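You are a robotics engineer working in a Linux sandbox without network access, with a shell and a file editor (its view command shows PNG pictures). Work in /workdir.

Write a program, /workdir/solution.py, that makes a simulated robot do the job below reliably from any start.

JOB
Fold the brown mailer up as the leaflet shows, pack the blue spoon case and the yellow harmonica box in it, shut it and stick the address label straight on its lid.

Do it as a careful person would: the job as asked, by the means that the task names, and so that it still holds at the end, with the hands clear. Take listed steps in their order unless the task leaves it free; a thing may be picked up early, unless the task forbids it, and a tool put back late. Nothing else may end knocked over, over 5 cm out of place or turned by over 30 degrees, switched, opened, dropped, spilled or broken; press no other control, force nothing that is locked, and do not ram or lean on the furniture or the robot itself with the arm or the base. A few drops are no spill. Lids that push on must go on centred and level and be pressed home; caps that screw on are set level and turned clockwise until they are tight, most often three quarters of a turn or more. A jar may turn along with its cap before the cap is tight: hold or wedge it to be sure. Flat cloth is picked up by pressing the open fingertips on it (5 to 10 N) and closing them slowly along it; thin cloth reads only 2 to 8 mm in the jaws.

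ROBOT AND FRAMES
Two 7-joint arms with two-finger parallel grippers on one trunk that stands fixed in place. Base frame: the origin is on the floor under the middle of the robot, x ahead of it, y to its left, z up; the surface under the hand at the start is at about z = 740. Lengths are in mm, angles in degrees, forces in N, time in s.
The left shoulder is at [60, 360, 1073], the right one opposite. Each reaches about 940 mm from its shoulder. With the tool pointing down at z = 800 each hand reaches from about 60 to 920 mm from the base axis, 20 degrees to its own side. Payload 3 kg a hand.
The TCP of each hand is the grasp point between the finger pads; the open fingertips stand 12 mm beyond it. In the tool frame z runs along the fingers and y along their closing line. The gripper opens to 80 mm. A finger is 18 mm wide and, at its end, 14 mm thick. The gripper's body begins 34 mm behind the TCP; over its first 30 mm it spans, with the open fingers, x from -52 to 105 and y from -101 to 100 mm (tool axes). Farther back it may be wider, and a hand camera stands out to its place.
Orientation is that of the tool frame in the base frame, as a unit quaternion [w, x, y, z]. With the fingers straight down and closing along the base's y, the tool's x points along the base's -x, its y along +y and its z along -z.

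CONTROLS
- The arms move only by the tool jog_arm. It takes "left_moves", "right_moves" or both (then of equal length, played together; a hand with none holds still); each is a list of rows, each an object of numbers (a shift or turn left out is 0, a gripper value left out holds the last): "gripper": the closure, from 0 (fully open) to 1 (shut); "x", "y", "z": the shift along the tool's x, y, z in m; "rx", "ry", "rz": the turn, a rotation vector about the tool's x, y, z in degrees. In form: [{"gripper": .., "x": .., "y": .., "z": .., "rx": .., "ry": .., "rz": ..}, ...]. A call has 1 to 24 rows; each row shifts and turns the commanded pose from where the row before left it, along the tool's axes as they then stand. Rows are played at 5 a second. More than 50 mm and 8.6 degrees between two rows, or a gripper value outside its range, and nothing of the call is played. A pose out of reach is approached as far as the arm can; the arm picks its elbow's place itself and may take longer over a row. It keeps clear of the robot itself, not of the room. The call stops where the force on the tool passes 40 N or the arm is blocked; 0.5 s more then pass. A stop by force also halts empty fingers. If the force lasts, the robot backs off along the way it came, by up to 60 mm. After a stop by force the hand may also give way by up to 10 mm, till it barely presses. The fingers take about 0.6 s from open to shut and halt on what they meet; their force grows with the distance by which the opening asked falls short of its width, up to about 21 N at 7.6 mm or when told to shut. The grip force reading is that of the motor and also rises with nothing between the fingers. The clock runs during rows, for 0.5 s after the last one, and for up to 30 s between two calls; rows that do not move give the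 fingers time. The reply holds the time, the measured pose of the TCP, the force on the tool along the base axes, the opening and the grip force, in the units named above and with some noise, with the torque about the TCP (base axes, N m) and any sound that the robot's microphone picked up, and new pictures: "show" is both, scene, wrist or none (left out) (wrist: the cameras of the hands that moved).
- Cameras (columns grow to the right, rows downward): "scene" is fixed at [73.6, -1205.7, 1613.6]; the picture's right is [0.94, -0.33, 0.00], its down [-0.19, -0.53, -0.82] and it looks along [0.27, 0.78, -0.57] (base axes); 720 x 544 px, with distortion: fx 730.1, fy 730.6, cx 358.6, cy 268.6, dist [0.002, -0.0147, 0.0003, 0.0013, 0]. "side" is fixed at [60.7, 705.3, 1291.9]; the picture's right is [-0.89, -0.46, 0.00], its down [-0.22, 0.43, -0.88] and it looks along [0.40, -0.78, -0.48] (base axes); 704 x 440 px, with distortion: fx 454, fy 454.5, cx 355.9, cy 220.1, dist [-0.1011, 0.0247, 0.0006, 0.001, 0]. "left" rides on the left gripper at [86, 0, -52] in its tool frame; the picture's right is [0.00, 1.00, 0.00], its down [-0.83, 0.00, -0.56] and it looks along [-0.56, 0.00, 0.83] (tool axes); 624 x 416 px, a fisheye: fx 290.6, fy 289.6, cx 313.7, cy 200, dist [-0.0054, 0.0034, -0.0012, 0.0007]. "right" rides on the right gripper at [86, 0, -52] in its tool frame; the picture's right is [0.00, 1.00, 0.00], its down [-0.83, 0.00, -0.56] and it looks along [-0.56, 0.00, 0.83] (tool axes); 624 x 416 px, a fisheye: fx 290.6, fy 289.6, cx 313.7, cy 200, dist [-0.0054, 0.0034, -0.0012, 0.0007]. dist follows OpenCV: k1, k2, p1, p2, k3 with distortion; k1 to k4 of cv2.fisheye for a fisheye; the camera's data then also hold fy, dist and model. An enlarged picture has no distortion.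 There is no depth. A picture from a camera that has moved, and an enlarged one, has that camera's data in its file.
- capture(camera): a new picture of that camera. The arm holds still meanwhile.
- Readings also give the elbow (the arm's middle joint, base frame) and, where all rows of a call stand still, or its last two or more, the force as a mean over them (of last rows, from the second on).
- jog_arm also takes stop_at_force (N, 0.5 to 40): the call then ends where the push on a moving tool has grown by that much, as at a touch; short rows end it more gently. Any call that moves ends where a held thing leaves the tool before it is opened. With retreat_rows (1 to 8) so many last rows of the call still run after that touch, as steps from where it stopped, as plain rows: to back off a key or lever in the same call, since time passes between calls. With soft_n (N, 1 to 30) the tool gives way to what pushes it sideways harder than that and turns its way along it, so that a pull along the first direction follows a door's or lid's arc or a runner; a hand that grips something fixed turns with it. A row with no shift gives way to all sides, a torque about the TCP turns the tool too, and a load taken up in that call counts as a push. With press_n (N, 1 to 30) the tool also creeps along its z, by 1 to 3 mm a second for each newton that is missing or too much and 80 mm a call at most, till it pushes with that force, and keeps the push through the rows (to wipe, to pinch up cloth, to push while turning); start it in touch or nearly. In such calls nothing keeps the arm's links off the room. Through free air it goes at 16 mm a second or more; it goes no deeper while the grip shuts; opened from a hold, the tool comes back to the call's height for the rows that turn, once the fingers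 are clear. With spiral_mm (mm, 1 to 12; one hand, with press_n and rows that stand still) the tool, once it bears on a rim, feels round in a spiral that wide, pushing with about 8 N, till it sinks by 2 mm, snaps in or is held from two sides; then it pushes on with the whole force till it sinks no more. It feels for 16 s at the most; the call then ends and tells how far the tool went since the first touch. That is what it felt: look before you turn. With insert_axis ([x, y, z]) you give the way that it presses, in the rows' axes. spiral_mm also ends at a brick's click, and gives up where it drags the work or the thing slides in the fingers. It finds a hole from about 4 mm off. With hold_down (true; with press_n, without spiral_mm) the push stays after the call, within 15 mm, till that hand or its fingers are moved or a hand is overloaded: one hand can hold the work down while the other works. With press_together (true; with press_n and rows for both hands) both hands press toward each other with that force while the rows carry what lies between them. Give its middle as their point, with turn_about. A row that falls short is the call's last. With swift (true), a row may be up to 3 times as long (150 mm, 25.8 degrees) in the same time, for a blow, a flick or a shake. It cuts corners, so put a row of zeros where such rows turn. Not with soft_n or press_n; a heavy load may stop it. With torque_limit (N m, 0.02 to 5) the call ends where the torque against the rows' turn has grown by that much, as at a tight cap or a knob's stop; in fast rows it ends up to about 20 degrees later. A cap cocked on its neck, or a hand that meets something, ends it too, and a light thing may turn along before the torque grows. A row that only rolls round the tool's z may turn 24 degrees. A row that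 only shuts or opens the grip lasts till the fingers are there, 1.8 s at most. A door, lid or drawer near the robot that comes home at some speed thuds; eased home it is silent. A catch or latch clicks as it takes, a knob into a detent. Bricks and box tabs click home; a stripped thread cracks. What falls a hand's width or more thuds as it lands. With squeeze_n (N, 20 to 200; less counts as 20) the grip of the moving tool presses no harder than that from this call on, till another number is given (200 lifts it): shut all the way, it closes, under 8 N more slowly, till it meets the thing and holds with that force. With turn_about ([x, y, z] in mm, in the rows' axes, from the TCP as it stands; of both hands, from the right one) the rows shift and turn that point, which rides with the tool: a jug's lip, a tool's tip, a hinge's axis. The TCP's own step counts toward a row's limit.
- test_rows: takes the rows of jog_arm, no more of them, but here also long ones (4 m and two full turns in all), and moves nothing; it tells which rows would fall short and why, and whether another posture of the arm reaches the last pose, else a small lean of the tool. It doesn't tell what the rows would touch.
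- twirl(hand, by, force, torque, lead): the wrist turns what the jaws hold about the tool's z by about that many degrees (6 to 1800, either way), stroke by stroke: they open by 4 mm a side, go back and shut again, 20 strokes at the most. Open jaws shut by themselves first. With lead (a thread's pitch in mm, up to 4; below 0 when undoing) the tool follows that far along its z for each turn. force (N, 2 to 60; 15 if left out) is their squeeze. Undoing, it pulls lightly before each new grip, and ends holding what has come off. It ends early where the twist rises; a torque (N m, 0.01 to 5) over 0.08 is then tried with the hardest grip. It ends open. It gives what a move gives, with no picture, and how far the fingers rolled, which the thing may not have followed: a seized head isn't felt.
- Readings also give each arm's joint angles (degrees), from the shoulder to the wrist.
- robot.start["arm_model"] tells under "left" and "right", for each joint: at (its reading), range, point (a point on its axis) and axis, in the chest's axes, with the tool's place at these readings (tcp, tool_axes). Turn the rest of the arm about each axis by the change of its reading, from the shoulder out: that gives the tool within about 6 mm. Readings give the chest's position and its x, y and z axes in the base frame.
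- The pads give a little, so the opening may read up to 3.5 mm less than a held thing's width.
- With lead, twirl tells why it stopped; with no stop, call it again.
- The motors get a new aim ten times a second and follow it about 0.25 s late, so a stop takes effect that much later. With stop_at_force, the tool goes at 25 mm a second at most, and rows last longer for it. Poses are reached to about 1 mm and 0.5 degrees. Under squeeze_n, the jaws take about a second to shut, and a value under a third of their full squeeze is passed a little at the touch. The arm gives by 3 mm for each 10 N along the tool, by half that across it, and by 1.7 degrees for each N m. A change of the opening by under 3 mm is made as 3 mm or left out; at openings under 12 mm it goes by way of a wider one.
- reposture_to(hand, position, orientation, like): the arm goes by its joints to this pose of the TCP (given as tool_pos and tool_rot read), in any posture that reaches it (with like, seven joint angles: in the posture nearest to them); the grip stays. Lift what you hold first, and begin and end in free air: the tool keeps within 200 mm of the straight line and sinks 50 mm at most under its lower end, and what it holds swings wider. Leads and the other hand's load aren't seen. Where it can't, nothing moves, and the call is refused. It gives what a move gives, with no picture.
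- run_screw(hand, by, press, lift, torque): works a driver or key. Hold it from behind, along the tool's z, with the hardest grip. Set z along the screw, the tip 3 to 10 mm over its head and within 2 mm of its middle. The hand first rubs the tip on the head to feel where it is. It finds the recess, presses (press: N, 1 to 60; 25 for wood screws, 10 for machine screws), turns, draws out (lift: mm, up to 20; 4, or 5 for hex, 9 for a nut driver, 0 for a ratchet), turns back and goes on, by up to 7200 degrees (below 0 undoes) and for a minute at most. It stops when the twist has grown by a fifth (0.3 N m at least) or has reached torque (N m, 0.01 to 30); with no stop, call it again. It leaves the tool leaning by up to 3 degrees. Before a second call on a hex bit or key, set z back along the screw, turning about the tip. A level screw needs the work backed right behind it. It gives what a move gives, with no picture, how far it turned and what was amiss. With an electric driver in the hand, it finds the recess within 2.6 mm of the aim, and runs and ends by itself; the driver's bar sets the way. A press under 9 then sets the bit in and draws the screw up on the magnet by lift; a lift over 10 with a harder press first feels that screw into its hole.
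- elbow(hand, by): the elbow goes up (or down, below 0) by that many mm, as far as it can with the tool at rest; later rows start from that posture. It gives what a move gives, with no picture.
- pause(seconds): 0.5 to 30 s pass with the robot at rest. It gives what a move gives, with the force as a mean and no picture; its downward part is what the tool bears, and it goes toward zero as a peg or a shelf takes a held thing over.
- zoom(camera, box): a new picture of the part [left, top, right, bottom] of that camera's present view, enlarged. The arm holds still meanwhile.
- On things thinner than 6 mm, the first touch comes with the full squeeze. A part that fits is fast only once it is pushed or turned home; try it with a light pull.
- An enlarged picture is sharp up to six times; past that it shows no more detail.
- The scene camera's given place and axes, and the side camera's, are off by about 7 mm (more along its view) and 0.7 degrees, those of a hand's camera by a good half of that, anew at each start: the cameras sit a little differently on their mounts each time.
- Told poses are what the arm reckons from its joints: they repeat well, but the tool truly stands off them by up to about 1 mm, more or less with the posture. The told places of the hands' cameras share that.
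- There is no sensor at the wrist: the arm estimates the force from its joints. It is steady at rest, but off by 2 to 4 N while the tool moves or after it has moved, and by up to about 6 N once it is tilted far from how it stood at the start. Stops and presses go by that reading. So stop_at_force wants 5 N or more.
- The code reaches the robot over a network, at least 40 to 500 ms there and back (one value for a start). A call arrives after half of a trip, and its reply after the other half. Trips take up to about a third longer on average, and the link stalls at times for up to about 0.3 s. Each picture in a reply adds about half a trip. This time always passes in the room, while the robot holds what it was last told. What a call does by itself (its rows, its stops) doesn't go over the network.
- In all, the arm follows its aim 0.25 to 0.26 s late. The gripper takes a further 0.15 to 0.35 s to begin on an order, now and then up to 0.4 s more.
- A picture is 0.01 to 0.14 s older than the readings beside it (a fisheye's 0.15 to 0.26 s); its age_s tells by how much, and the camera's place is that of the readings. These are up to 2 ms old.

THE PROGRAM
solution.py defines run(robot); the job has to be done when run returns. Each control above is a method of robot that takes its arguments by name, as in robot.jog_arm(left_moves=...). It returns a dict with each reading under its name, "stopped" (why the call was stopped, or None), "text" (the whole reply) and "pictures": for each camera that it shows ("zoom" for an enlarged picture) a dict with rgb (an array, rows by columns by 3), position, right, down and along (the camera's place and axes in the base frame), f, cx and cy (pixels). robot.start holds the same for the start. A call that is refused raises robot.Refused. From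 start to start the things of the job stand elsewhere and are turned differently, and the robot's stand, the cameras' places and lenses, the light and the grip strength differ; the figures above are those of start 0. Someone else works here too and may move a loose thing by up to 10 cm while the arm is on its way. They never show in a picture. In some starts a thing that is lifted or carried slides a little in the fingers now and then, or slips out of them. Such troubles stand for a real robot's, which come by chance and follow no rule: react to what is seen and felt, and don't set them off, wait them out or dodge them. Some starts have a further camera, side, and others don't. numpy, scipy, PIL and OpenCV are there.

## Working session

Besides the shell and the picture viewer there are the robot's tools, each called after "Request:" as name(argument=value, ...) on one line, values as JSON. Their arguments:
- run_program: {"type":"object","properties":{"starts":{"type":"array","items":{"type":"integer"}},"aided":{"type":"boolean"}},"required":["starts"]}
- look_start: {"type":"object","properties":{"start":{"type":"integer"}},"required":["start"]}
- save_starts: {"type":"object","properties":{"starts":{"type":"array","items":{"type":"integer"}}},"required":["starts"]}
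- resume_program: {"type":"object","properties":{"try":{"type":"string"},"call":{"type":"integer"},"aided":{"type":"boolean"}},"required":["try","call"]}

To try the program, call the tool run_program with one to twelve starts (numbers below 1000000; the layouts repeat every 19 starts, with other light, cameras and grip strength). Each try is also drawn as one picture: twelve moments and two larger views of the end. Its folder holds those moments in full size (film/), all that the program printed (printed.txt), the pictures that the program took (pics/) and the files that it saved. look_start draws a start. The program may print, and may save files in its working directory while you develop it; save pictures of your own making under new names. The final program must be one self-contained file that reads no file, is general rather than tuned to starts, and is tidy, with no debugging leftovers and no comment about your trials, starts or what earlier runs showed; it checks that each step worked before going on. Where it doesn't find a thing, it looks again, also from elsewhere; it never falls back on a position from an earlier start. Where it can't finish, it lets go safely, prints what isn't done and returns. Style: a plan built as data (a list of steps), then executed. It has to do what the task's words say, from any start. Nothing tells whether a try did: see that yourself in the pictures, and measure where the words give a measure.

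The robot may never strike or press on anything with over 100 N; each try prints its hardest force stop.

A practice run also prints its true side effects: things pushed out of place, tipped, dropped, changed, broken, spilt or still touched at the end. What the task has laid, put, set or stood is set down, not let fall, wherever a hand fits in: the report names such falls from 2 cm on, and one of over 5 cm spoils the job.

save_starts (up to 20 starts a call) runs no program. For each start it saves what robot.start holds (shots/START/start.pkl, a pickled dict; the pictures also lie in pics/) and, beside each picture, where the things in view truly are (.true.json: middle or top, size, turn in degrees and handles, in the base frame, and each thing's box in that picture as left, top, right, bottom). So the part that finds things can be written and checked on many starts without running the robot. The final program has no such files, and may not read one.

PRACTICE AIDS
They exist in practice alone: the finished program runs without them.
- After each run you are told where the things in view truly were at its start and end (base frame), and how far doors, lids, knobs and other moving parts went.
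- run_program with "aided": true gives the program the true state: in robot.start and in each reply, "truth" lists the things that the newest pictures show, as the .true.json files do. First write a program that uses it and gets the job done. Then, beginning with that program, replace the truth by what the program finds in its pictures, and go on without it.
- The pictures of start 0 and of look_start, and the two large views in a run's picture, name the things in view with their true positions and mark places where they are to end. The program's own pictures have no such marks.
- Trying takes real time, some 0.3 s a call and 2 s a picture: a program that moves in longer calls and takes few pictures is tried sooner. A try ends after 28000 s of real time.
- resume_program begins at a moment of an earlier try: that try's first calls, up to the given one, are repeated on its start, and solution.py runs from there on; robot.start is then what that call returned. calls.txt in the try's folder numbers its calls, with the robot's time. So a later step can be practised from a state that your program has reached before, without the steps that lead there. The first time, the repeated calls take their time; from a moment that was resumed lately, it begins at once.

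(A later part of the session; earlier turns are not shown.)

```bash
cd /workdir; cat v2/d_job.py; cat v2/h_plan.py; cat v2/z_dev.py; cat mk.py; cat dev/exp.py
```

```text
# ---------------------------------------------------------------- what the robot knows

def watching(frame, side, height=230):
    """From here the hand's camera overlooks the frame."""
    x, y, _ = frame.world((0, 20, 0))
    return Frame(max(x, 440), y, SQUARE).tool(side, (140, 0, height), 0, width=80)


class Job(Arms):
    """The arms, with what has been seen."""

    def __init__(self, robot):
        super().__init__(robot)
        self.trims = {side: np.zeros(6) for side in NAME}
        self.box = None         # the mailer's frame
        self.bends = {}         # its creases
        self.locked = set()     # the sides whose tabs have clicked home
        self.clear = None       # bare table, over GRID
        self.seen = {}          # where the other things were last seen
        self.face = None        # the label's print
        self.views = []

    def photograph(self, *sides):
        self.wait(0.5)
        self.views = [View(self.call("capture", camera=NAME[side])["pictures"][NAME[side]], side, self.trims)
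                      for side in sides]
        return self.views

    def look(self, *sides, loose=None):
        """Find the mailer anew with these hands, and measure the bends named in `loose`: each is given
        with its spread, or with several angles at which it may stand."""
        sides = sides or [side for side in NAME if not self.holds[side]]
        loose = loose or {}
        spreads = {key: 8 if np.ndim(value) else value for key, value in loose.items()}
        doubts = {key: value for key, value in loose.items() if np.ndim(value)}
        guesses = [{**self.bends, **dict(zip(doubts, angles))} for angles in zip(*doubts.values())]
        for height in (230, 330):
            self.rise({side: watching(self.box, side, height) for side in sides})
            views = self.photograph(*sides)
            fits = [fit(views, MAILER, self.box, bends, spreads) for bends in guesses or [self.bends]]
            if max(map(self.merit, fits)) < 0.45:
                start = nearby(views[0], MAILER, self.box, max(fits, key=self.merit).bends)
                fits += [fit(views, MAILER, start, bends, spreads) for bends in guesses or [self.bends]]
            found = max(fits, key=lambda one: self.merit(one, fits))
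            #@ self.fitted(found)
            if self.merit(found) > 0.22:
                self.box, self.bends = found.frame, found.bends
                return
        raise Trouble("the mailer is not to be seen as it should lie")

    def merit(self, found, rivals=()):
        """How much of a fit's silhouette lies on edges, less a toll for bare table seen inside it
        and for card seen where only its rivals reach."""
        toll = area = 0
        for view in self.views:
            covers = [view.cover(MAILER.loops(one.frame, one.bends, view.eye)) for one in (found, *rivals)]
            own, union = covers[0], np.max(covers, 0)
            seen = view.surfaces(union)
            toll += 3 * own[seen < 0].sum() + 2 * (union - own)[seen > 0].sum()
            area += own.sum()
        return found.support["all"] - toll / (area + 1)

    def outline(self, view, bends=()):
        return view.cover(MAILER.loops(self.box, {**self.bends, **dict(bends)}, view.eye))

    def shows(self, bends, instead):
        """Whether the last pictures show the mailer with these bends rather than with the others."""
        votes = area = 0
        for view in self.views:
            a, b = self.outline(view, bends), self.outline(view, instead)
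            votes += ((a - b) * view.surfaces(np.maximum(a, b))).sum()
            area += np.abs(a - b).sum()
        #@ print(f'      shows {list(bends)[0]} {votes / (area + 1):.2f} of {area:.0f}')
        return votes > -0.1 * area

    def site(self, patches, x, y):
        """The square place nearest to x, y where the patches (u0, u1, v0, v1) fall on bare table."""
        kernel = stencil([np.array(oblong(*patch)) @ turn(z=SQUARE)[:2, :2].T for patch in patches], 400)
        blocked = cv2.filter2D(np.float32(~self.clear), -1, np.float32(kernel))
        stretch = np.maximum(np.linalg.norm(GRID - (60, 360), axis=-1) - 650, 0)       # of the left arm
        cost = 4 * blocked + np.linalg.norm((GRID - (x, y)) * (2.5, 1), axis=-1) + 3 * stretch
        cost[GRID[..., 0] > 560] = np.inf
        #@ print('      site', GRID.reshape(-1, 2)[cost.argmin()], 'blocked', round(blocked.flat[cost.argmin()]))
        return Frame(*GRID.reshape(-1, 2)[cost.argmin()], SQUARE)

    def route(self, goal):
        """Frames on a way to the goal along which the mailer sweeps as little as may be but bare table."""
        points = self.box.local(np.concatenate(MAILER.loops(self.box, self.bends, 2000 * UP)))
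        low = points[points[:, 2] < 40]
        blocked = cv2.dilate(np.uint8(~self.clear), np.ones((7, 7), np.uint8))

        def way(via):
            return [a.toward(b, part) for a, b in ((self.box, via), (via, goal)) for part in span(0, 1, 0.2)[1:]]

        def cost(via):
            cells = (np.concatenate([frame.world(low) for frame in way(via)])[:, :2] - GRID[0, 0]) / CELL
            swept = np.ravel_multi_index(np.round(cells).astype(int).T[::-1], blocked.shape, mode="clip")
            legs = np.linalg.norm([via.origin - self.box.origin, via.origin - goal.origin], axis=1)
            return blocked.flat[np.unique(swept)].sum() + 0.25 * np.hypot(legs, 10).sum()

        shifts = span(-75, 75, 25)
        via = min((self.box.toward(goal, part).at(u, v) for part in (0.5, 0.2, 0.8) for u in shifts for v in shifts),
                  key=cost)
        #@ print('      via', self.box.origin[:2], round(self.box.yaw), via.origin[:2], goal.origin[:2], 'cost %.0f instead of %.0f' % (cost(via), cost(self.box.toward(goal, .5))))
        return way(via)


def detect(views, shape, z, period, allowed=True):
    """The frame of a thing that lies flat on the plane z, or None."""
    fits = [fit([view], shape, start, reaches=(8, 5, 3, 3))
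            for start, view in candidates(views, shape, z, period, allowed)[:4]]
    found = max(fits, key=lambda f: f.support["all"])
    #@ print(f'      {shape.name} at', found.frame.origin, 'supports', *['%.2f' % f.support['all'] for f in fits])
    return found.frame if found.support["all"] > 0.5 else None


def find(job, shape, side, z, above):
    """Look at a thing from the pose `above` it till it is seen twice in the same place.
    Where it is missing, look over the table from high up."""
    lookouts = [Frame(x, -side * y, SQUARE).tool(side, (0, 0, 340), camera, width=80)
                for x, y, camera in ((480, 330, -90), (520, 120, -90), (520, 200, 180), (480, 480, -90), (500, -60, 0))]
    for _ in range(10):
        place, job.seen[shape.name] = job.seen[shape.name], None
        require(place or lookouts, f"{shape.name} was not found")
        job.travel({side: above(place) if place else lookouts.pop(0)}, z + 130)
        found = job.seen[shape.name] = detect(job.photograph(side), shape, z, 180, REACH[side])
        #@ job.spotted(shape, found)
        if found and place and np.linalg.norm(found.origin - place.origin) < 25:
            return found
    raise Trouble(f"{shape.name} does not lie still")


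def upright(label):
    """The label lies on its feeder with its top away from the robot."""
    return label.at(0, 0, 0, wrap(label.yaw - SQUARE, 180) + SQUARE - label.yaw)


def survey(job):
    """Find the blank, trim the hand cameras on it, and map the bare table and the other things."""
    views = []
    for x, y in ((480, -40), (420, -140), (560, 40)):
        over = Frame(x, y, SQUARE)
        job.travel({side: over.tool(side, (200, 0, 370), -90, (0, 15), 80) for side in NAME}, 250)
        views += job.photograph(*NAME)
        job.box = detect(job.views, MAILER, 0, 360)
        if job.box:
            break
    require(job.box, "the flat mailer was not found")
    x, y, _ = job.box.world((0, 40, 0))
    over = Frame(np.clip(x, 440, 560), np.clip(y, -140, 40), SQUARE)
    for camera, height in ((65, 250), (0, 290)):
        job.travel({side: over.tool(side, (170, 0, height), camera, width=80) for side in NAME}, 250)
        views += job.photograph(*NAME)
    found = fit(views, MAILER, job.box, trim=True)
    #@ job.fitted(found); print('      trims', job.trims[LEFT], job.trims[RIGHT])
    require(found.support["all"] > 0.7, "the views of the blank disagree")
    job.box, job.bends = found.frame, found.bends

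    bare = sum(np.float32(plan_view(view, view.surfaces(job.outline(view)), 0) < -0.5) for view in views) > 0
    blank = footprint(MAILER.loops(job.box, {}, UP * 2000))
    clear = cv2.morphologyEx(np.uint8(blank | bare), cv2.MORPH_CLOSE, np.ones((5, 5), np.uint8))
    job.clear = cv2.morphologyEx(clear, cv2.MORPH_OPEN, np.ones((7, 7), np.uint8)) > 0
    for shape, z, side in ((SPOON_CASE, TRAY, LEFT), (HARMONICA_BOX, TRAY, LEFT), (LABEL, FEEDER, RIGHT)):
        job.seen[shape.name] = detect(views, shape, z, 180, ~job.clear & REACH[side])
        #@ job.spotted(shape, job.seen[shape.name])
    if job.seen[LABEL.name]:        # its dark feeder is easily taken for table
        job.clear &= ~footprint([upright(job.seen[LABEL.name]).world([(u, v, 0) for u, v in oblong(-62, 62, -26, 97)])])
    #@ job.save_map()


# ---------------------------------------------------------------- the plan

# A step that fails is tried again, after a fresh look at the mailer and at the creases named in `loose`.
Step = namedtuple("Step", "name action arguments loose tries", defaults=((), None, 4))

PLAN = [
    Step("survey the table", survey),
    Step("lay the blank square", lay_square, tries=5),
    Step("raise the front wall", raise_front, (), {"front": (0, 16, 50, 88)}),
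    Step("crease the back wall", crease_back, (), SEESAW),
    Step("raise the back wall", raise_back, (), SEESAW),
    Step("turn in the right ears", fold_ears, (RIGHT,), HANGING_LID),
    Step("turn in the left ears", fold_ears, (LEFT,), HANGING_LID),
    Step("fold the right side", fold_first_side, (), {**any_side(RIGHT), "back": (50, 50, 52, 55, 85)}),
    Step("fold the left side", fold_second_side, (), any_side(LEFT)),
    Step("lay the lid back", lay_lid_back, (), ANY_OPEN_LID),
    Step("fold the right wing", fold_wing, (RIGHT,), ANY_OPEN_LID),
    Step("fold the left wing", fold_wing, (LEFT,), ANY_OPEN_LID),
    Step("pack the spoon case", pack, (SPOON_CASE, 9), OPEN_LID),
    Step("push it to the back", push_back, (SPOON_CASE, 41), OPEN_LID),
    Step("pack the harmonica box", pack, (HARMONICA_BOX, -17), OPEN_LID),
    Step("crease the tuck flap", crease_tuck, (), ANY_LID),
    Step("shut the lid", shut, (), ANY_LID),
    Step("lay the label on the lid", lay_label),
    Step("press it on", press_label, tries=2),
]


def let_go(job, keep=()):
    """Open what is shut on anything not named in `keep`, and draw both hands back, or else straight up."""
    job.settle(NAME)
    for side in NAME:
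        for way in (-job.aim[side].R[:, 2], UP):
            try:
                if job.holds[side] not in keep:
                    if job.holds[side] != "rim":
                        job.grip(side, min(job.pose(side).width + 20, 80))
                    job.holds[side] = None
                if job.pose(side).p[2] < TABLE + 220:
                    job.go(side, job.shifted(side, 70 * way), job.shifted(side, 70 * way + (0, -50 * side, 30)), step=10)
                break
            except Trouble as trouble:
                print(f"the {NAME[side]} hand could not draw back: {trouble}")
                job.settle([side])
    job.settle(NAME)


def run(robot):
    job = Job(robot)
    for number, step in enumerate(PLAN):
        #@ if job.begin(number, step): continue
        for attempt in range(step.tries):
            try:
                if attempt and job.box:
                    job.look(loose=step.loose)
                step.action(job, *step.arguments)
                break
            except Trouble as trouble:
                print(f"{step.name}: {trouble}")
                #@ job.failed()
                let_go(job, keep=["label"] if attempt + 1 < step.tries else [])
        else:
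            print("Not done:", "; ".join(rest.name for rest in PLAN[number:]))
            return
    #@ job.begin(len(PLAN), None)
    print("The mailer is folded, packed, shut and labelled.")


import json, pickle, base64, traceback
from PIL import Image
np.set_printoptions(precision=1, suppress=True, linewidth=170)
import builtins
def print(*a):
    with open('log.txt', 'a') as f: builtins.print(*a, file=f)
    t = str(a[0])
    if not t.startswith(('[', '==', '  ')): builtins.print(t[:110])
TRUE = {'the spoon case': 'blue spoon case', 'the harmonica box': 'yellow harmonica box', 'the label': 'address label'}
def ab(k):
    k = k.replace('brown mailer ', '').replace('outer wall', 'wall').replace('wall top', 'top').replace('inner wall', 'inner').replace('lid wing', 'wing').replace('tuck flap', 'tuck').replace('front wall', 'front').replace('back wall', 'back').split()
    return ''.join(w[0] for w in k[:-1]) + k[-1][:4]
class Job(Job):
    KEEP = 'aim trims holds locked box bends clear seen face truth prev n'.split()
    def __init__(s, robot):
        super().__init__(robot); s.truth = {}; s.prev = {}; s.n = 0; s.first = 0; s.note(robot.start); s.k = 0; s.faults = set(FAULTS.get(round(float(robot.start['pictures']['left']['position'][0])), ())) if not RESUME else set(FAULTS.get(0, ()))
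        if RESUME:
            st = pickle.loads(base64.b64decode(RESUME)); s.first = st.pop('step')
            def frame(a):
                if a is None: return None
                f = Frame(0, 0, 0); f.origin, f.R = a; return f
            st['aim'] = {k: Pose(*a) for k, a in st['aim'].items()}; st['box'] = frame(st['box']); st['seen'] = {k: frame(a) for k, a in st['seen'].items()}
            st['clear'] = np.unpackbits(st['clear'])[:GRID[..., 0].size].reshape(GRID.shape[:2]) > 0
            s.__dict__.update(st)
    def begin(s, number, step):
        if number < s.first or number > LAST + 1: return True
        s.k = number
        if number > 0:
            st = {k: getattr(s, k) for k in s.KEEP}; raw = lambda f: f and (f.origin, f.R)
            st.update(step=number, aim={k: tuple(a) for k, a in s.aim.items()}, box=raw(s.box), seen={k: raw(f) for k, f in s.seen.items()}, clear=np.packbits(s.clear))
            pickle.dump(st, open(f'state{number}.pkl', 'wb'))
        if number > LAST or not step: return True
        print(f'== {number} {step.name} (call {s.n}, {s.state["time"]:.0f} s)', s.shoved())
    def shoved(s):
        o = ''
        for k, t in s.truth.items():
            if any(w in k for w in ('tray', 'feeder', 'leaflet')):
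                now = np.r_[t['centre'][:2], t['yaw']]; d = now - s.prev.setdefault('at ' + k, now)
                if np.abs(d).max() > 3: o += f' SHOVED {k} {d}'; s.prev['at ' + k] = now
        return o
    def note(s, r):
        t = r.get('truth')
        if t:
            if isinstance(t, dict): t = t.get('things', t)
            for x in t: s.truth[x['name']] = dict(x, n=s.n)
    def call(s, control, **a):
        r = super().call(control, **a); s.n += 1; s.note(r)
        extra = [l for l in r['text'].split('\n') if l.strip() and not l.startswith(('truth', 'time:', 'left_', 'right_', 'chest ', 'left joints', 'right joints', 'stops so far'))]
        if extra and control not in ('capture', 'zoom', 'elbow'): print(f'  TEXT[{s.n}]', ' | '.join(extra)[:160])
        with open('trace.jsonl', 'a') as f:
            f.write(json.dumps([s.n, control, [t.name + ':' + str(t.lineno) for t in traceback.extract_stack()[-5:-1]]] + [[s.state.get(h + k) for k in ('_tool_pos', '_tool_rot', '_contact_force', '_width', '_joint angles')] for h in NAME.values()], default=lambda x: x.tolist()) + '\n')
        return r
    def changes(s):
        now = {ab(k): v['now'] for k, v in s.truth.items() if 'now' in v}
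        d = {k: v for k, v in now.items() if abs(v - s.prev.get(k, 0)) > (0.9 if k[1:] in ('top', 'inne') else 2.5)}; s.prev.update(d)
        o = ' '.join(f'{k}={v:.0f}' for k, v in d.items()); m = s.truth.get('brown mailer')
        if m and s.box and m['n'] > s.n - 3: o = 'box(%.0f %.0f %.0f|%.0f|%s) ' % (*s.box.local(np.array(m['centre'], float)), wrap(m['yaw'] - s.box.yaw), m.get('tilt')) + o
        return o
    def log(s, tag, pic=1):
        if pic and LOGS:
            for c in ('scene', 'side')[:LOGS]:
                try: s.robot.start['pictures'][c] if not RESUME else 0; s.call('capture', camera=c)
                except (Trouble, KeyError): pass
        F = s.box
        print(f'[{s.n}] {tag:7s}', *[NAME[h][0].upper() + '(%.0f %.0f %.0f)F(%.0f %.0f %.0f)w%.0f q%.0f,%.0f,%.0f' % (*F.local(s.pose(h).p), *F.R.T @ s.force(h), s.pose(h).width, *s.joints(h)[[2, 4, 5]]) for h in NAME], s.changes())
        if f'{s.k}:{tag}' in s.faults: s.faults.remove(f'{s.k}:{tag}'); raise Trouble('INJECTED ' + tag)
    def fitted(s, r):
        keep, s.box = s.box, r.frame
        print(f'[{s.n}] look    sup {r.support["all"]:.2f}/{s.merit(r):.2f} moved(%.0f %.0f|%.1f)' % (*keep.local(r.frame.origin)[:2], wrap(r.frame.yaw - keep.yaw)), *[f'{ab(k)}~{v:.0f}' for k, v in r.bends.items() if abs(v - s.bends.get(k, 0)) > .5], '|', s.changes()); s.box = keep
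        s.overlay(MAILER, r)
    def overlay(s, shape, r):
        for view in s.views:
            im = np.ascontiguousarray(view.lens['rgb']).copy()
            for l in shape.loops(r.frame, r.bends, view.eye): cv2.polylines(im, [np.round(view.pixels(l) * 8).astype(np.int32)], True, (255, 0, 255), 1, cv2.LINE_AA, 3)
            Image.fromarray(im).save(f'fit{s.n:03d}{NAME[view.side][0]}.jpg', quality=88)
        pickle.dump(dict(views=[(v.lens, v.side) for v in s.views], trims=s.trims, frame=(r.frame.origin, r.frame.R), bends=r.bends, truth=s.truth, shape=shape.name), open(f'fit{s.n:03d}.pkl', 'wb'))
    def spotted(s, shape, F):
        t = s.truth.get(TRUE[shape.name])
        print(f'[{s.n}] {shape.name}', 'NOT FOUND' if not F else t and 'off (%.1f %.1f %.1f|%.1f) tilt %s' % (*F.local(np.array(t['centre'], float)), wrap(t['yaw'] - F.yaw, 180), t.get('tilt')) or F.origin)
        if F: s.overlay(shape, Fit(F, {}, {}))
    def save_map(s): Image.fromarray(np.uint8(s.clear.T[::-1, ::-1]) * 255).save('map.png')
    def failed(s):
        print('   at', [t.name + ':' + str(t.lineno) for t in traceback.extract_tb(__import__('sys').exc_info()[2])][1:4])
        if s.box: s.log('FAILED')
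#!/usr/bin/env python3
"""mk.py [final] [-l LAST] [-g LOGS] [-r RUNDIR STEP]"""
import json,sys,glob,re,pickle,base64
a=sys.argv[1:]; opt=lambda k,d,n=1:(a[a.index(k)+n] if k in a else d)
src=''.join(open(f).read() for f in sorted(glob.glob('/workdir/v2/[a-y]_*.py')))
if 'final' in a: src=re.sub(r'(?m)^ *#@ .*\n','',src)
else:
    R=None
    if '-r' in a:
        d=glob.glob('/workdir/runs/'+opt('-r',0))[0]; b=open(f'{d}/state{opt("-r",0,2)}.pkl','rb').read(); R=base64.b64encode(b); print('resume',d.split('/')[-1],pickle.loads(b)['n'])
    FA={}
    for e in opt('-f','').split():
        k,v=e.split('='); FA[round(json.load(open(sorted(glob.glob(f'/workdir/runs/*_start{k}/pics/000_left.json'))[-1]))['position'][0]) if k!='r' else 0]=v.split(',')
    if FA: print(FA)
    src=src.replace('#@ ','')+f'\n\nFAULTS={FA!r}'+f'\n\nLAST={opt("-l",99)}; LOGS={opt("-g",1)}; RESUME={R!r}\n'+open('/workdir/v2/z_dev.py').read()
compile(src,'s','exec'); open('/workdir/solution.py','w').write(src)
"""exp.py RUN STEP CALL FIT codefile: solution.py that restores a state and runs the code"""
import sys,os,pickle,glob,textwrap
run,step,call,fitn,code=sys.argv[1:6]
os.system(f'cd /workdir; ./mk.py -g 1 -r {run} {step}')
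d=pickle.load(open(glob.glob(f'/workdir/runs/{run}/fit{int(fitn):03d}.pkl')[0],'rb'))
o,R=d['frame']
open('/workdir/solution.py','a').write(f'''

def run(robot):
    job = Job(robot); job.n = {call}; job.k = {step}
    job.box.origin, job.box.R = np.array({o.tolist()}), np.array({R.tolist()}); job.bends = { {k:float(v) for k,v in d['bends'].items()} }
    job.settle(NAME); box = job.box
    def fine(tag, *keys):
        job.log(tag); print('          ', *[f"{{ab(k)}}={{v['now']}}" for k, v in job.truth.items() if 'now' in v and ab(k) in keys and v['n'] > job.n - 2])
'''+textwrap.indent(open(code).read(),'    '))
compile(open('/workdir/solution.py').read(),'s','exec')
```

```bash
cd /workdir; cat v2/f_pack.py; cat v2/g_close.py
```

```text
# ---------------------------------------------------------------- the lid

LID_AT_REST = 25    # how far over level the lid stands once it has been laid back
LID_HELD = 5        # and how far while its wings are folded
OPEN_LID = {"lid": 8, "tuck": 12}
ANY_OPEN_LID = {"lid": (0, -20, -42, -65), "tuck": (0, 20, 42, 64)}
ANY_LID = {"lid": (-65, -40, -18, 8, 30, 55, 90), "tuck": (64, 60, 58, 68, 75, 80, 90)}


def lid_frame(box, rise):
    """The mailer's frame turned with the lid, which stands `rise` over level behind the box."""
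    return box.tipped((0, 64, HINGE), u=rise)


def tuck_grip(box, side, rise, slope, width=0, out=0):
    """The jaws along the tuck flap, which stands `slope` over level."""
    flap = lid_frame(box, rise).tipped((0, 188.7, HINGE), u=slope - rise - 90)
    return flap.tool(side, (52, 188.7, HINGE + 36 + out), 0, (8, 0), width, TCP)


def take_tuck(job, side, slope):
    rise = 90 + job.bends["lid"]
    job.travel({side: tuck_grip(job.box, side, rise, slope, 70, 45)}, 210)
    job.go(side, tuck_grip(job.box, side, rise, slope, 70), step=15)
    job.grip(side, 0)
    job.wait(0.5)
    job.holds[side] = "tuck"
    #@ job.log('tuck')
    require(1.5 < job.pose(side).width < 6, "the tuck flap is not in the jaws")
    return rise


def lay_lid_back(job):
    """Bend the lid far back, out of the way of the hands; that also creases its tuck flap."""
    carry(job, RIGHT, job.site(BOX_ROOM, 470, 0), UPRIGHT_LID)
    rise = take_tuck(job, LEFT, 90)
    job.go(LEFT, *(tuck_grip(job.box, LEFT, a, 92) for a in span(rise, -22, 6)))
    job.wait(2)
    #@ job.log('back')
    job.go(LEFT, *(tuck_grip(job.box, LEFT, a, 92) for a in span(-22, LID_HELD, 6)))
    require(1.5 < job.pose(LEFT).width < 6, "the tuck flap has slipped out of the jaws")


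def fold_wing(job, side):
    """The other hand holds the lid level by its tuck flap; this one folds the wing far over."""
    release(job, side)
    if job.holds[-side] != "tuck":
        rise = take_tuck(job, -side, 92)
        job.go(-side, *(tuck_grip(job.box, -side, a, 92) for a in span(rise, LID_HELD, 5)))
    lid, wing = lid_frame(job.box, LID_HELD), NAME[side] + " wing"

    def finger(u, z, lean=35):
        return lid.tool(side, (u, 142, HINGE + z), 0, (lean, 0), 0, (-9, 0, TIP))

    def fold(a):
        return finger(*arc((92, 0), 39, a), np.interp(a, [45, 110, 160], [35, 25, 5]))

    job.travel({side: finger(160, 30)}, 130)
    job.go(side, finger(155, -22), finger(128, -22), step=12)
    job.go(side, finger(127, 0), finger(122, 26), step=6)
    job.go(side, *map(fold, span(45, 160, 8)))
    job.wait(3)
    #@ job.log('wing')
    job.go(side, *map(fold, span(150, 70, 10)), finger(160, 80, 25))
    job.bends[wing] = 95
    release(job, -side)
    job.look(loose=OPEN_LID)
    require(job.shows({wing: 95}, {wing: 30}), f"the {wing} does not stand")


# ---------------------------------------------------------------- packing

def hold_rim(job, side):
    """Steady the box under a fingertip on its side wall."""
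    hold = job.box.tool(side, (101.5, -44, RIM), 0, (38, 0), 0, (9, 0, TIP))
    if job.holds[side] != "rim" or np.linalg.norm(job.pose(side).p - hold.p) > 5:
        job.travel({side: hold._replace(p=hold.p + 25 * UP)}, 120)
        job.press({side: hold}, 9)
        job.holds[side] = "rim"


def over(frame, height, width=80):
    """The left hand above a thing that lies along the frame's u."""
    return frame.at(0, 0, 0, wrap(frame.yaw + 60, 180) - 60 - frame.yaw).tool(LEFT, (0, 0, height), 0, width=width)


def pick(job, shape):
    """Take one of the goods near its top, so that the hand will clear the box's rim; gives the pose of the grip."""
    for _ in range(3):
        place = find(job, shape, LEFT, TRAY, lambda place: over(place, 110))
        job.go(LEFT, over(place, shape.height + 20, shape.width + 22))
        close = fit(job.photograph(LEFT), shape, place, loose={"z": 3}, reaches=(12, 8, 5, 3))
        #@ print('      close support %.2f' % close.support['all'], place.local(close.frame.origin)); job.spotted(shape, close.frame)
        if close.support["all"] > 0.15 and close.frame.near(place, 10, 6):
            break
    grip = over(place, shape.height - 12, shape.width + 22)
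    job.go(LEFT, grip, step=12)
    job.grip(LEFT, 0)
    job.wait(0.5)
    #@ job.log('got', 0)
    require(has(job, shape), f"{shape.name} is not in the jaws")
    job.holds[LEFT] = shape.name
    return grip


def has(job, shape):
    return abs(job.pose(LEFT).width - shape.width + 1) < 4


def pack(job, shape, v):
    """Set one of the goods down on the box's floor, at v."""
    if job.holds[RIGHT] != "rim":
        release(job, RIGHT)
    job.look(loose=OPEN_LID)
    hold_rim(job, RIGHT)
    grip = pick(job, shape)

    def inside(z, width=0, out=0):
        return job.box.tool(LEFT, (out, v, BOARD + shape.height - 12 + z), 0, width=width)

    try:
        job.go(LEFT, job.shifted(LEFT, 25 * UP), step=10)
        job.travel({LEFT: inside(75, out=250)}, 90)
        job.go(LEFT, inside(75), step=30)
        job.go(LEFT, inside(25), step=10)
        job.go(LEFT, inside(3), step=5)
        #@ job.log('down')
        require(has(job, shape), f"{shape.name} has slipped out of the jaws")
    except Trouble:
        if has(job, shape):
            job.travel({LEFT: grip._replace(width=0)}, 190, step=15)
        raise
    job.holds[LEFT] = None
    job.grip(LEFT, shape.width + 5)
    job.go(LEFT, inside(20, None), step=8)
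    job.go(LEFT, inside(85, None), step=15)
    #@ job.log('put'); job.spotted(shape, job.box)


def push_back(job, shape, v):
    """Slide what lies in the box to v, to make room for the fingers."""
    def fingers(v, z):
        return job.box.tool(LEFT, (0, v, z), 0, width=0)

    end = v - shape.width / 2 - 13
    job.look(loose=OPEN_LID)
    hold_rim(job, RIGHT)
    job.travel({LEFT: fingers(-31, 80)}, 105)
    job.go(LEFT, fingers(-31, 70))
    job.go(LEFT, fingers(-31, 19), step=10)
    job.go(LEFT, fingers(end, 19), step=4)
    #@ job.log('pushed')
    job.go(LEFT, fingers(end - 6, 19), fingers(end - 6, 100), step=15)
    #@ job.log('up'); job.spotted(shape, job.box)


# ---------------------------------------------------------------- shutting

def crease_tuck(job):
    """Bring the lid up by its tuck flap, and bend the flap well in on the way."""
    if job.bends["lid"] > -40:
        return
    release(job, RIGHT)
    job.look(loose=OPEN_LID)
    hold_rim(job, LEFT)
    rise = take_tuck(job, RIGHT, 92)

    def raised(a, width=0, out=0):
        return tuck_grip(job.box, RIGHT, a, np.interp(a, [25, 100], [92, 150]), width, out)

    job.go(RIGHT, *map(raised, span(rise, 100, 5)))
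    job.wait(2)
    #@ job.log('100')
    job.go(RIGHT, *map(raised, span(100, 70, 5)))
    job.grip(RIGHT, 60)
    job.go(RIGHT, raised(70, 60, 50))
    job.holds[RIGHT] = None
    job.look(loose={"lid": (-65, -40, -18), "tuck": (64, 60, 55)})
    require(job.bends["lid"] > -40, "the lid has not come up")


# The back finger's way with the lid: the lid's angle, the finger's distance from its edge, and its slant to it.
LID_WAY = [(-40, 15, 85), (-20, 15, 70), (0, 15, 50), (15, 22, 38), (30, 30, 25), (44, 47, 14), (54, 47, 14)]


def shut(job):
    """The right hand takes the lid and its tuck flap between its fingers, and steers the flap into the box;
    the left one steadies the box, and then backs it."""
    box = job.box

    def astride(v, z, width, lean=0):
        return box.tool(RIGHT, (10, v, z), 0, (5, lean), width, (0, -width / 2, TIP))

    def on_lid(past, inset, slant, width):
        """The back finger on the lid, which stands `past` beyond upright; the front one before the flap."""
        v, z = arc((64, HINGE), 124.7 - inset, 90 + past)
        return astride(v + 1.4 * cos(past), z + 1.4 * sin(past), width, 90 - past - slant)

    def backstop(v, z, u=30):
        return box.tool(LEFT, (u, v, z), 90, (0, 38), 80, (-9, 0, TIP))

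    hold_rim(job, LEFT)
    way = [entry for entry in LID_WAY[:-1] if entry[0] > job.bends["lid"] - 14] or LID_WAY[-1:]
    first, past = on_lid(*way[0], 80), way[-1][0]
    behind = first._replace(p=first.p + box.R @ (0, 35 * cos(way[0][0]), 35 * max(sin(way[0][0]), 0)))
    job.travel({RIGHT: behind._replace(p=behind.p - 48 * behind.R[:, 2])}, 235)
    job.go(RIGHT, behind, step=12)
    job.go(RIGHT, *(on_lid(*entry, 80) for entry in way), step=6)
    #@ job.log('44')
    job.go(LEFT, job.shifted(LEFT, 3.5 * UP), step=2)
    job.go(RIGHT, *(on_lid(past, 47, 14 + 22 * part, 80 - 34 * part) for part in span(0, 1, 0.1)))
    #@ job.log('folded')
    job.go(LEFT, job.shifted(LEFT, 8 * UP), box.tool(LEFT, (160, -44, 90), 0, (38, 0), 0), step=10)
    job.holds[LEFT] = None
    job.move({LEFT: [box.tool(LEFT, (170, 130, 90), 0, (30, 0), 0)], RIGHT: [on_lid(54, 47, 36, 46)]})
    job.go(LEFT, *job.swing(LEFT, job.aim[LEFT], backstop(130, 60, 70)), backstop(110, 45))
    job.go(LEFT, backstop(66, 42), step=5)
    #@ job.log('stop')
    job.go(RIGHT, *(on_lid(a, 47, 36, 43) for a in span(54, 75, 2)))
    #@ job.log('75')
    job.go(RIGHT, *(on_lid(75 + 5 * part, 47, 36 - 30 * part, 46 + 14 * part) for part in span(0, 1, 0.1)))
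    job.go(RIGHT, astride(-10, 80, 40), astride(-36, 82, 0), step=10)
    #@ job.log('sprung')
    job.go(RIGHT, astride(-36, 59.5, 0), step=1.5)
    job.wait(2)
    #@ job.log('pressed')
    job.move({RIGHT: [astride(-36, 130, 0)], LEFT: [backstop(110, 80)]}, step=10)
    job.look(loose={"lid": (55, 90), "tuck": (80, 90)})
    require(job.bends["lid"] > 82, "the lid has sprung open")
    job.bends.update({"lid": 90, "tuck": 90})


# ---------------------------------------------------------------- the label

LABEL_PLACE = 20    # the leaflet shows the label upright, this far right of the lid's middle


def label_grip(label, side, u, z, width, lean):
    """The jaws from the side over the label's free end, the lower fingertip at u, z."""
    return label.tool(side, (u, -37, z), -90, (lean, 0), width, (0, width / 2, TIP))


def label_spot(job):
    return job.box.at(LABEL_PLACE, 1, RIM - 0.8)


def label_on_lid(job):
    """Where the last pictures show the label on the lid, or None."""
    found = fit(job.views, LABEL, label_spot(job), loose={"z": 2}, reaches=(20, 12, 8, 5, 3, 3))
    #@ print('      on lid %.2f' % found.support['all'], label_spot(job).local(found.frame.origin), '%.1f' % wrap(found.frame.yaw - job.box.yaw))
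    return found.frame if found.support["all"] > 0.5 else None


def peel_label(job):
    """Take the label off its feeder, with the hand that has room for it."""
    label = upright(find(job, LABEL, RIGHT, FEEDER, lambda place: upright(place).tool(RIGHT, (0, 50, 125), -90, width=80)))
    job.face = job.views[0].face(label, -3)
    wrist = label.world((190, -37, 0))
    side = RIGHT if math.hypot(wrist[0] - 60, wrist[1] + 360) > 325 else LEFT
    if side == LEFT:
        job.travel({RIGHT: Pose(np.array([450.0, -640.0, TABLE + 360]), attitude(-135), 80)}, 260)

    def jaws(u, z, width):
        return label_grip(label, side, u, z, width, 48)

    job.travel({side: jaws(60, 45, 30)}, 190)
    job.go(side, jaws(45, 9, 30), jaws(17, 3, 30), step=8)
    job.go(side, *(jaws(17, 3 + (30 - width) * 0.2, width) for width in span(24, 0, 6)))
    job.holds[side] = "label"
    #@ job.log('pinch')
    job.go(side, jaws(10, 35, 0), jaws(5, 60, 0), step=3)
    job.go(side, jaws(5, 95, 0))
    #@ job.log('peeled')


def lay_label(job):
    """One hand lays the label's free edge on the lid, and the other pins it there."""
    if "label" not in job.holds.values():
        job.look()
        if job.face is not None and label_on_lid(job):
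            return
        peel_label(job)
    side = LEFT if job.holds[LEFT] == "label" else RIGHT

    def jaws(u, z, v=0):
        return label_grip(label_spot(job).at(side * 5, v), side, u, z, 0, 32)

    def pin(v, z):
        return label_spot(job).tool(-side, (4, v, z), 90, (0, 35), 26, (9, 0, TIP))

    job.travel({side: jaws(-7, 58)}, 170)
    job.look()
    job.go(side, jaws(-7, 58))
    spot = label_spot(job)
    job.travel({-side: spot.tool(-side, (130, 30, 110), 0, (10, 0), 80)}, 150)
    hanging = spot.at(-side * 11, 0, 36.5).tipped((0, 0, 0), v=-side * 61)
    seen = recognise(job.photograph(-side)[0], job.face, hanging)
    #@ job.spotted(LABEL, hanging)
    if not seen:
        job.holds[side] = None
        raise Trouble("the label is not in the jaws")
    level = seen.carry(jaws(-7, 58), hanging)

    def trued(u, z, width=0, v=0):
        return Pose(level.p + jaws(u, z, v).p - jaws(-7, 58).p, level.R, width)

    job.go(side, level)
    job.go(-side, spot.tool(-side, (200, 100, 90), 0, (10, 0)))
    job.go(-side, *job.swing(-side, job.aim[-side], pin(120, 70)))
    #@ job.log('over')
    job.go(side, trued(-7, 44), trued(3, 36), trued(9, 24), step=2)
    #@ job.log('laid'); job.spotted(LABEL, spot)
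    job.go(-side, pin(36, 35), pin(36, 10), step=12)
    job.press({-side: pin(36, 0)}, 10)
    job.grip(side, 8)
    job.holds[side] = None
    job.go(side, trued(16, 22, 8, -28), step=2)
    #@ job.log('away'); job.spotted(LABEL, spot)
    job.move({side: [trued(30, 40, 8, -35), trued(160, 90, 8, -35)], -side: [pin(36, 8), pin(36, 40)]}, step=15)
    job.look()
    require(label_on_lid(job), "the label does not lie on the lid")


def press_label(job):
    """Press the label on all over, and see that it and the lid lie as they should."""
    label = label_on_lid(job)
    require(label, "the label does not lie on the lid")
    u, v, _ = job.box.local(label.origin)
    spot = job.box.at(u, v, RIM - 2.3)

    def dab(u, v, z):
        return spot.tool(RIGHT, (u, v, z + v * 0.026), 0, width=0)

    job.travel({LEFT: spot.tool(LEFT, (220, 0, 230), 0), RIGHT: dab(0, 0, 10)}, 110)
    for u, v in itertools.product((-24, -8, 8, 24), (33, 0, -33)):
        job.go(RIGHT, *(dab(u, v, z) for z in (5, 5, 0, -3, -3, -3, 5)))
    job.go(RIGHT, job.shifted(RIGHT, 60 * UP))
    job.look(loose={"lid": (55, 90), "tuck": (80, 90)})
    require(job.bends["lid"] > 82, "the lid has sprung open")
    label = label_on_lid(job)
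    #@ job.spotted(LABEL, label_spot(job))
    require(label and abs(wrap(label.yaw - job.box.yaw)) < 5, "the label does not lie straight on the lid")
```

```bash
cd /workdir; cat v2/c_sight.py
```

```text
# ---------------------------------------------------------------- shapes

Panel = namedtuple("Panel", "outline parent point axis", defaults=(None, None, None))


class Shape:
    """Flat panels joined by creases. They stand out in `tint`."""

    def __init__(self, name, tint, panels, thickness=0.0):
        self.name, self.tint, self.thickness = name, tint, thickness
        self.panels = {key: panel._replace(outline=self.dotted(panel.outline)) for key, panel in panels.items()}
        self.owner = np.concatenate([[key] * len(panel.outline) for key, panel in self.panels.items()])

    @staticmethod
    def dotted(corners):
        corners = np.array(corners, float)
        sides = zip(corners, np.roll(corners, -1, 0))
        return np.array([a + (b - a) * t for a, b in sides for t in span(0, 1, 5 / np.linalg.norm(b - a))[:-1]])

    def loops(self, frame, bends, eye):
        """Each panel's outline in the room, on the face that is turned toward the eye."""
        placed, loops = {None: (frame.R, frame.origin)}, []
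        for key, panel in self.panels.items():
            R, shift = placed[panel.parent]
            if bends.get(key):
                bend = turn(*np.multiply(panel.axis, bends[key]))
                R, shift = R @ bend, shift + R @ (panel.point - bend @ panel.point)
            placed[key] = R, shift
            loop = panel.outline @ R.T + shift
            loops.append(loop + R[:, 2] * math.copysign(self.thickness / 2, (eye - loop[0]) @ R[:, 2]))
        return loops


def oblong(u0, u1, v0, v1):
    return [(u0, v0), (u1, v0), (u1, v1), (u0, v1)]


def mailer_panels():
    def across(outline, parent, v):
        return Panel([(a, b, BOARD / 2) for a, b in outline], parent, (0, v, BOARD / 2), (np.sign(v), 0, 0))

    def along(side, outline, parent, u):
        return Panel([(side * a, b, BOARD / 2) for a, b in outline], parent, (side * u, 0, BOARD / 2), (0, -side, 0))

    notch = [(10 * cos(a), 10 * sin(a) - 123) for a in (180, 135, 90, 45, 0)]
    corner = [(88, 247.7), (88, 278), (85, 288.5), (77, 296.5), (66, 299.2)]
    ear = [(100, 66), (160, 66), (160, 104.3), (133, 120.5), (100, 121)]
    tab = [(169.1, 61), (226, 59), (226, 45), (229, 45), (229, 22), (226, 22)]
    wing = [(92, 240.2), (142, 222.2), (142, 182), (138, 169.5), (126.3, 150), (112, 133), (92, 126)]
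    panels = {
        "base": across(oblong(-103.3, 103.3, -64, 64), None, 64),
        "front": across([(-100, -123), *notch, (100, -123), (100, -64), (-100, -64)], "base", -64),
        "back": across(oblong(-100, 100, 64, 123), "base", 64),
        "lid": across(oblong(-92, 92, 123, 247.7), "back", 123),
        "tuck": across(corner + [(-a, b) for a, b in corner[::-1]], "lid", 247.7)}
    for side, name in NAME.items():
        panels.update({
            name + " front ear": along(side, [(a, -b) for a, b in ear], "front", 100),
            name + " back ear": along(side, ear, "back", 100),
            name + " wall": along(side, oblong(103.3, 162.3, -66, 66), "base", 103.3),
            name + " top": along(side, oblong(162.3, 169.1, -61, 61), name + " wall", 162.3),
            name + " inner": along(side, tab + [(a, -b) for a, b in tab[::-1]], name + " top", 169.1),
            name + " wing": along(side, wing, "lid", 92)})
    return panels


def block(name, tint, length, width, height=0.0, rounding=0.0):
    u, v = length / 2 - rounding, width / 2 - rounding
    plan = oblong(-u, u, -v, v)
    faces = {"top": Panel([(u, v, height) for u, v in plan])}
    for k in range(4 if height else 0):
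        a, b = plan[k - 1], plan[k]
        faces[f"side {k}"] = Panel([(*a, 0), (*b, 0), (*b, height), (*a, height)])
    shape = Shape(name, tint, faces)
    shape.width, shape.height = width, height
    return shape


def brown(red, green, blue):
    return np.clip(190 * (red - 0.85 * green) / (green + 40), 0, 60)


def navy(red, green, blue):
    """Blue, and the gilt border next to it."""
    body = np.clip(blue - red, 0, 25)
    gilt = 2 * np.minimum(green - 0.72 * red, red - green + 10)
    return np.clip(gilt, body, cv2.dilate(body, np.ones((9, 9), np.uint8)))


def yellow(red, green, blue):
    return np.maximum(green - 0.7 * blue, 0)


def white(red, green, blue):
    return blue


MAILER = Shape("the mailer", brown, mailer_panels(), BOARD)
SPOON_CASE = block("the spoon case", navy, 120, 42, 22, rounding=1)
HARMONICA_BOX = block("the harmonica box", yellow, 110, 34, 24)
LABEL = block("the label", white, 66, 95)


# ---------------------------------------------------------------- sight

Fit = namedtuple("Fit", "frame bends support")


class View:
    """One picture of a hand's fisheye; `trims` holds each camera's offset from its told place."""

    def __init__(self, picture, side, trims):
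        self.lens, self.side, self.trims = picture, side, trims
        self.rgb = cv2.GaussianBlur(np.asarray(picture["rgb"], np.float32), (0, 0), 0.6)
        self.axes = np.column_stack([picture[key] for key in ("right", "down", "along")])
        self.eye = np.array(picture["position"], float)

    def pixels(self, points):
        trim = self.trims[self.side]
        x, y, z = np.moveaxis(((points - self.eye) @ self.axes - trim[:3]) @ turn(*trim[3:]), -1, 0)
        off = np.hypot(x, y) + 1e-9
        angle = np.minimum(np.arctan2(off, z), 1.6)
        scale = angle * np.polyval([*self.lens["dist"][::-1], 1], angle ** 2) / off
        return np.stack([self.lens["cx"] + self.lens["f"] * x * scale,
                         self.lens["cy"] + self.lens["fy"] * y * scale], -1)

    @staticmethod
    def sample(image, pixels):
        pixels = pixels.astype(np.float32)
        return cv2.remap(image, pixels[..., 0], pixels[..., 1], cv2.INTER_LINEAR, borderValue=(np.nan,) * 3)

    def tinted(self, shape):
        """The picture in the shape's tint, with print and creases smoothed away."""
        return cv2.morphologyEx(shape.tint(*cv2.split(self.rgb)), cv2.MORPH_CLOSE, np.ones((7, 7), np.uint8))

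    def surfaces(self, mailer):
        """1 where the picture shows card, -1 where it shows the table, whose colour is taken beside the mailer."""
        red, green, blue = np.moveaxis(cv2.GaussianBlur(self.rgb, (0, 0), 1.0) + 4, -1, 0)
        warmth, chill = np.log(red / green), np.log(blue / green)
        beside = cv2.dilate(mailer, np.ones((31, 31))) > cv2.dilate(mailer, np.ones((9, 9)))
        if not beside.any():
            return 0 * mailer
        warmth, chill = warmth - np.percentile(warmth[beside], 35), chill - np.median(chill[beside])
        burnt = red > 0.92 * np.percentile(red, 99.8)
        table = (warmth < 0.07) & (chill < 0.2) & ~burnt
        card = (burnt | (warmth > 0.17)) & (warmth < 0.6) & (chill < 0.1)
        return np.float32(card) - table

    def face(self, frame, margin):
        """The print on the frame's plane, a pixel to the mm, as large as the label and a margin round it."""
        u, v = np.meshgrid(np.arange(-33 - margin, 34 + margin), np.arange(-47 - margin, 48 + margin))
        grey = np.nan_to_num(self.sample(self.rgb[..., 1], self.pixels(frame.world(np.dstack([u, v, 0 * u])))))
        return cv2.GaussianBlur(grey, (0, 0), 1) / (cv2.GaussianBlur(grey, (0, 0), 5) + 1)

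    def cover(self, loops):
        mask = np.zeros(self.rgb.shape[:2], np.uint8)
        for loop in loops:
            cv2.fillPoly(mask, [np.round(self.pixels(loop) * 8).astype(np.int32)], 1, shift=3)
        return mask.astype(np.float32)

    def edges(self, shape, frame, bends, reach):
        """For the shape's silhouette: its points' numbers, their normals, and the edge seen near each."""
        loops = shape.loops(frame, bends, self.eye)
        rings = [self.pixels(loop) for loop in loops]
        spots = np.concatenate(rings)
        normals = np.concatenate([np.roll(ring, 1, 0) - np.roll(ring, -1, 0) for ring in rings])[:, ::-1] * (1, -1)
        normals /= np.linalg.norm(normals, axis=1, keepdims=True) + 1e-9
        line = lambda steps: spots[:, None] + normals[:, None] * np.reshape(steps, (1, -1, 1))
        covered = self.sample(self.cover(loops), line([-5, -2.5, 2.5, 5])) @ np.array([0.25, 0.25, -0.25, -0.25])
        normals *= np.sign(np.nan_to_num(covered))[:, None]
        steps = np.arange(-reach - 2, reach + 2.1, 0.5)
        profile = self.sample(self.tinted(shape), line(steps))
        drop = np.nan_to_num(profile[:, :-6] - profile[:, 6:])
        peak = np.clip(drop.argmax(1), 1, drop.shape[1] - 2)
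        before, top, after = (drop[np.arange(len(drop)), peak + k] for k in (-1, 0, 1))
        found = steps[peak + 3] + 0.25 * (after - before) / np.maximum(2 * top - before - after, 1e-3)
        found[(top < 7) | (top < np.maximum(before, after))] = np.nan
        chosen = np.flatnonzero(np.abs(covered) > 0.45)
        return chosen, normals[chosen], (spots + normals * found[:, None])[chosen]


def fit(views, shape, frame, bends=None, loose=None, trim=False, reaches=(12, 8, 5, 3, 3)):
    """Lay the shape's silhouette on the pictures by its place, its turn and what is named in `loose`
    (bends, or "z" for its height, each with its spread); with `trim`, also by the cameras' offsets."""
    bends, loose = bends or {}, loose or {}
    spread = np.array([30, 30, 10, 1, *loose.values(), *([3, 3, 3, 0.4, 0.4, 0.4] * 2 if trim else [])], float)

    def posed(x):
        change = dict(zip(loose, x[4:]))
        if trim:
            views[0].trims.update({LEFT: x[-12:-6], RIGHT: x[-6:]})
        return (frame.at(x[0], x[1], change.get("z", 0), x[2]),
                {key: bends.get(key, 0) + change.get(key, 0) for key in shape.panels})

    def misses(x):
        place = posed(x)
        return np.concatenate([((seen - view.pixels(np.concatenate(shape.loops(*place, view.eye))[chosen]))
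                                * normals).sum(1) - x[3] for view, (chosen, normals, seen) in zip(views, edges)])

    x = np.zeros(len(spread))
    for reach in reaches:
        edges = [view.edges(shape, *posed(x), reach) for view in views]
        soft = reach / 4
        x = least_squares(lambda x: np.r_[soft * np.arctan(np.nan_to_num(misses(x)) / soft), x / spread],
                          x, x_scale=spread, max_nfev=8).x
    hits = np.abs(np.nan_to_num(misses(x), nan=9)) < 1.5
    owners = np.concatenate([shape.owner[chosen] for chosen, _, _ in edges])
    support = {key: hits[owners == key].mean() for key in shape.panels if (owners == key).sum() >= 5}
    return Fit(*posed(x), {**support, "all": hits.sum() / max(len(hits), 30)})


def nearby(view, shape, frame, bends):
    """The place within 12 cm of the frame at which the shape's silhouette stands out most."""
    chosen, normals, _ = view.edges(shape, frame, bends, 2)
    points = frame.local(np.concatenate(shape.loops(frame, bends, view.eye))[chosen])
    image, astride = view.tinted(shape), normals[:, None] * [[-5], [5]]

    def contrast(place):
        return np.nansum(view.sample(image, view.pixels(place.world(points))[:, None] + astride) @ np.float32([1, -1]))

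    shifts = span(-120, 120, 6)
    return max((frame.at(u, v, 0, yaw) for u, v, yaw in itertools.product(shifts, shifts, span(-18, 18, 6))),
               key=contrast)


def recognise(view, face, frame):
    """The frame near the given one, and in its plane, where the picture shows this face; or None."""
    scores = {yaw: cv2.matchTemplate(view.face(frame.at(0, 0, 0, yaw), 25), face, cv2.TM_CCOEFF_NORMED)
              for yaw in span(-30, 30, 1)}
    yaw = max(scores, key=lambda yaw: scores[yaw].max())
    _, score, _, corner = cv2.minMaxLoc(scores[yaw])
    shift = np.array(corner) - np.array(scores[yaw].shape[::-1]) // 2
    #@ print('      face %.2f' % score, shift, yaw)
    return frame.at(0, 0, 0, yaw).at(*shift) if score > 0.45 else None


CELL = 4.0
GRID = np.stack(np.meshgrid(np.arange(140, 1000, CELL), np.arange(-760, 640, CELL)), -1)
REACH = {side: (GRID[..., 0] > 250) & (GRID[..., 0] < 770) & (side * GRID[..., 1] < -60) for side in NAME}


def plan_view(view, image, z):
    """The image as it falls on the level plane z above the table, over GRID."""
    return view.sample(image, view.pixels(np.dstack([GRID, np.full(GRID.shape[:2], TABLE + z)])))


def footprint(outlines):
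    """The cells of GRID under the outlines."""
    mask = np.zeros(GRID.shape[:2], np.uint8)
    for outline in outlines:
        cv2.fillPoly(mask, [np.round((outline[:, :2] - GRID[0, 0]) / CELL).astype(np.int32)], 1)
    return mask > 0


def stencil(outlines, radius):
    """The outlines (x, y about the middle) drawn in cells."""
    half = math.ceil(radius / CELL)
    mask = np.zeros((2 * half + 1,) * 2, np.uint8)
    for outline in outlines:
        cv2.fillPoly(mask, [np.round((outline[:, :2] / CELL + half) * 8).astype(np.int32)], 1, shift=3)
    return mask


def candidates(views, shape, z, period, allowed=True):
    """For each view, the two places on the plane z where the shape's outline stands out most; best first."""
    flat = shape.loops(Frame(0, 0, 0), {}, UP * 2000)
    radius = np.linalg.norm(np.concatenate(flat)[:, :2], axis=1).max() + 5 * CELL
    top = np.concatenate(flat)[:, 2].max() - TABLE
    kernels = {}
    for yaw in np.arange(0, period, 6.0):
        inside = stencil([loop @ turn(z=yaw).T for loop in flat], radius)
        rim = inside - cv2.erode(inside, np.ones((9, 9), np.uint8))
        ring = cv2.dilate(inside, np.ones((7, 7), np.uint8)) - inside
        kernels[yaw] = np.float32(rim / rim.sum() - ring / ring.sum())
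    found = []
    for view in views:
        image = plan_view(view, view.tinted(shape), z + top)
        seen = np.isfinite(image)
        image[~seen] = np.nanmedian(image)
        scores = np.array([cv2.filter2D(image, -1, kernel) * (seen & allowed) for kernel in kernels.values()])
        for _ in range(2):
            k, row, column = np.unravel_index(scores.argmax(), scores.shape)
            found.append((scores.max(), Frame(*GRID[row, column], list(kernels)[k], z), view))
            scores[:, np.linalg.norm(GRID - GRID[row, column], axis=-1) < radius] = 0
    return [(frame, view) for _, frame, view in sorted(found, key=lambda entry: -entry[0])]
```

```bash
cd /workdir/runs; ls -d 09[6-9]* 10* 2>/dev/null | head -30; for s in 81 82 83 84 85 86 87 88 89 90 91 92; do echo "--- $s"; grep -h "rolls" 096_start$s/log.txt | cut -c1-150; done
```

```text
096_start81
096_start82
096_start83
096_start84
096_start85
096_start86
096_start87
096_start88
096_start89
096_start90
096_start91
096_start92
097_start92
098_start92
099_start92
--- 81
      rolls 89 23/89:0.11 15/92:-0.54 5/87:-0.66 23/89:0.13 23/67:-0.29 23/51:-0.44
      rolls 90 23/90:0.08 15/90:-0.37 5/90:-0.69
--- 82
      rolls 88 23/88:0.42 15/90:-0.40 5/87:-0.59 23/88:0.43 23/73:-0.13 23/53:-0.29
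      rolls 90 23/90:0.24 15/90:-0.36 5/90:-0.74
--- 83
      rolls 89 23/90:0.49 15/92:-0.33 5/88:-0.64 23/90:0.50 23/69:-0.07 23/60:-0.15
      rolls 90 23/90:0.14 15/90:-0.39 5/90:-0.75
--- 84
      rolls 89 23/89:0.48 15/91:-0.29 5/89:-0.87 23/89:0.48 23/88:0.42 23/55:-0.22
      rolls 90 23/90:0.16 15/90:-0.40 5/90:-0.73
--- 85
      rolls 89 23/89:0.53 15/90:-0.29 5/87:-0.67 23/89:0.53 23/89:0.53 23/57:-0.16
      rolls 90 23/90:0.12 15/90:-0.41 5/90:-0.74
--- 86
      rolls 88 23/89:0.16 15/89:-0.50 5/89:-0.72 23/89:0.17 23/66:-0.14 23/58:-0.23
      rolls 90 23/90:0.16 15/90:-0.40 5/90:-0.69
--- 87
      rolls 89 23/88:0.40 15/90:-0.46 5/89:-0.89 23/88:0.41 23/66:0.01 23/51:-0.32
      rolls 90 23/90:0.20 15/90:-0.40 5/90:-0.76
--- 88
      rolls 90 23/90:0.19 15/91:-0.48 5/87:-0.73 23/89:0.20 23/67:-0.24 23/56:-0.42
      rolls 90 23/90:0.23 15/90:-0.39 5/90:-0.73
--- 89
      rolls 88 23/88:0.41 15/88:-0.42 5/88:-0.80 23/88:0.41 23/71:-0.12 23/51:-0.32
      rolls 90 23/90:0.19 15/90:-0.37 5/90:-0.74
--- 90
      rolls 89 23/89:0.28 15/84:-0.29 5/87:-0.76 23/89:0.28 23/67:-0.12 23/57:-0.20
      rolls 90 23/90:0.20 15/90:-0.38 5/90:-0.71
--- 91
      rolls 87 23/88:0.36 15/85:-0.41 5/86:-0.79 23/87:0.36 23/66:-0.08 23/55:-0.20
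      rolls 90 23/90:0.18 15/90:-0.35 5/90:-0.68
--- 92
      rolls 88 23/88:0.41 15/89:-0.51 5/87:-0.84 23/88:0.40 23/67:-0.07 23/54:-0.27
```

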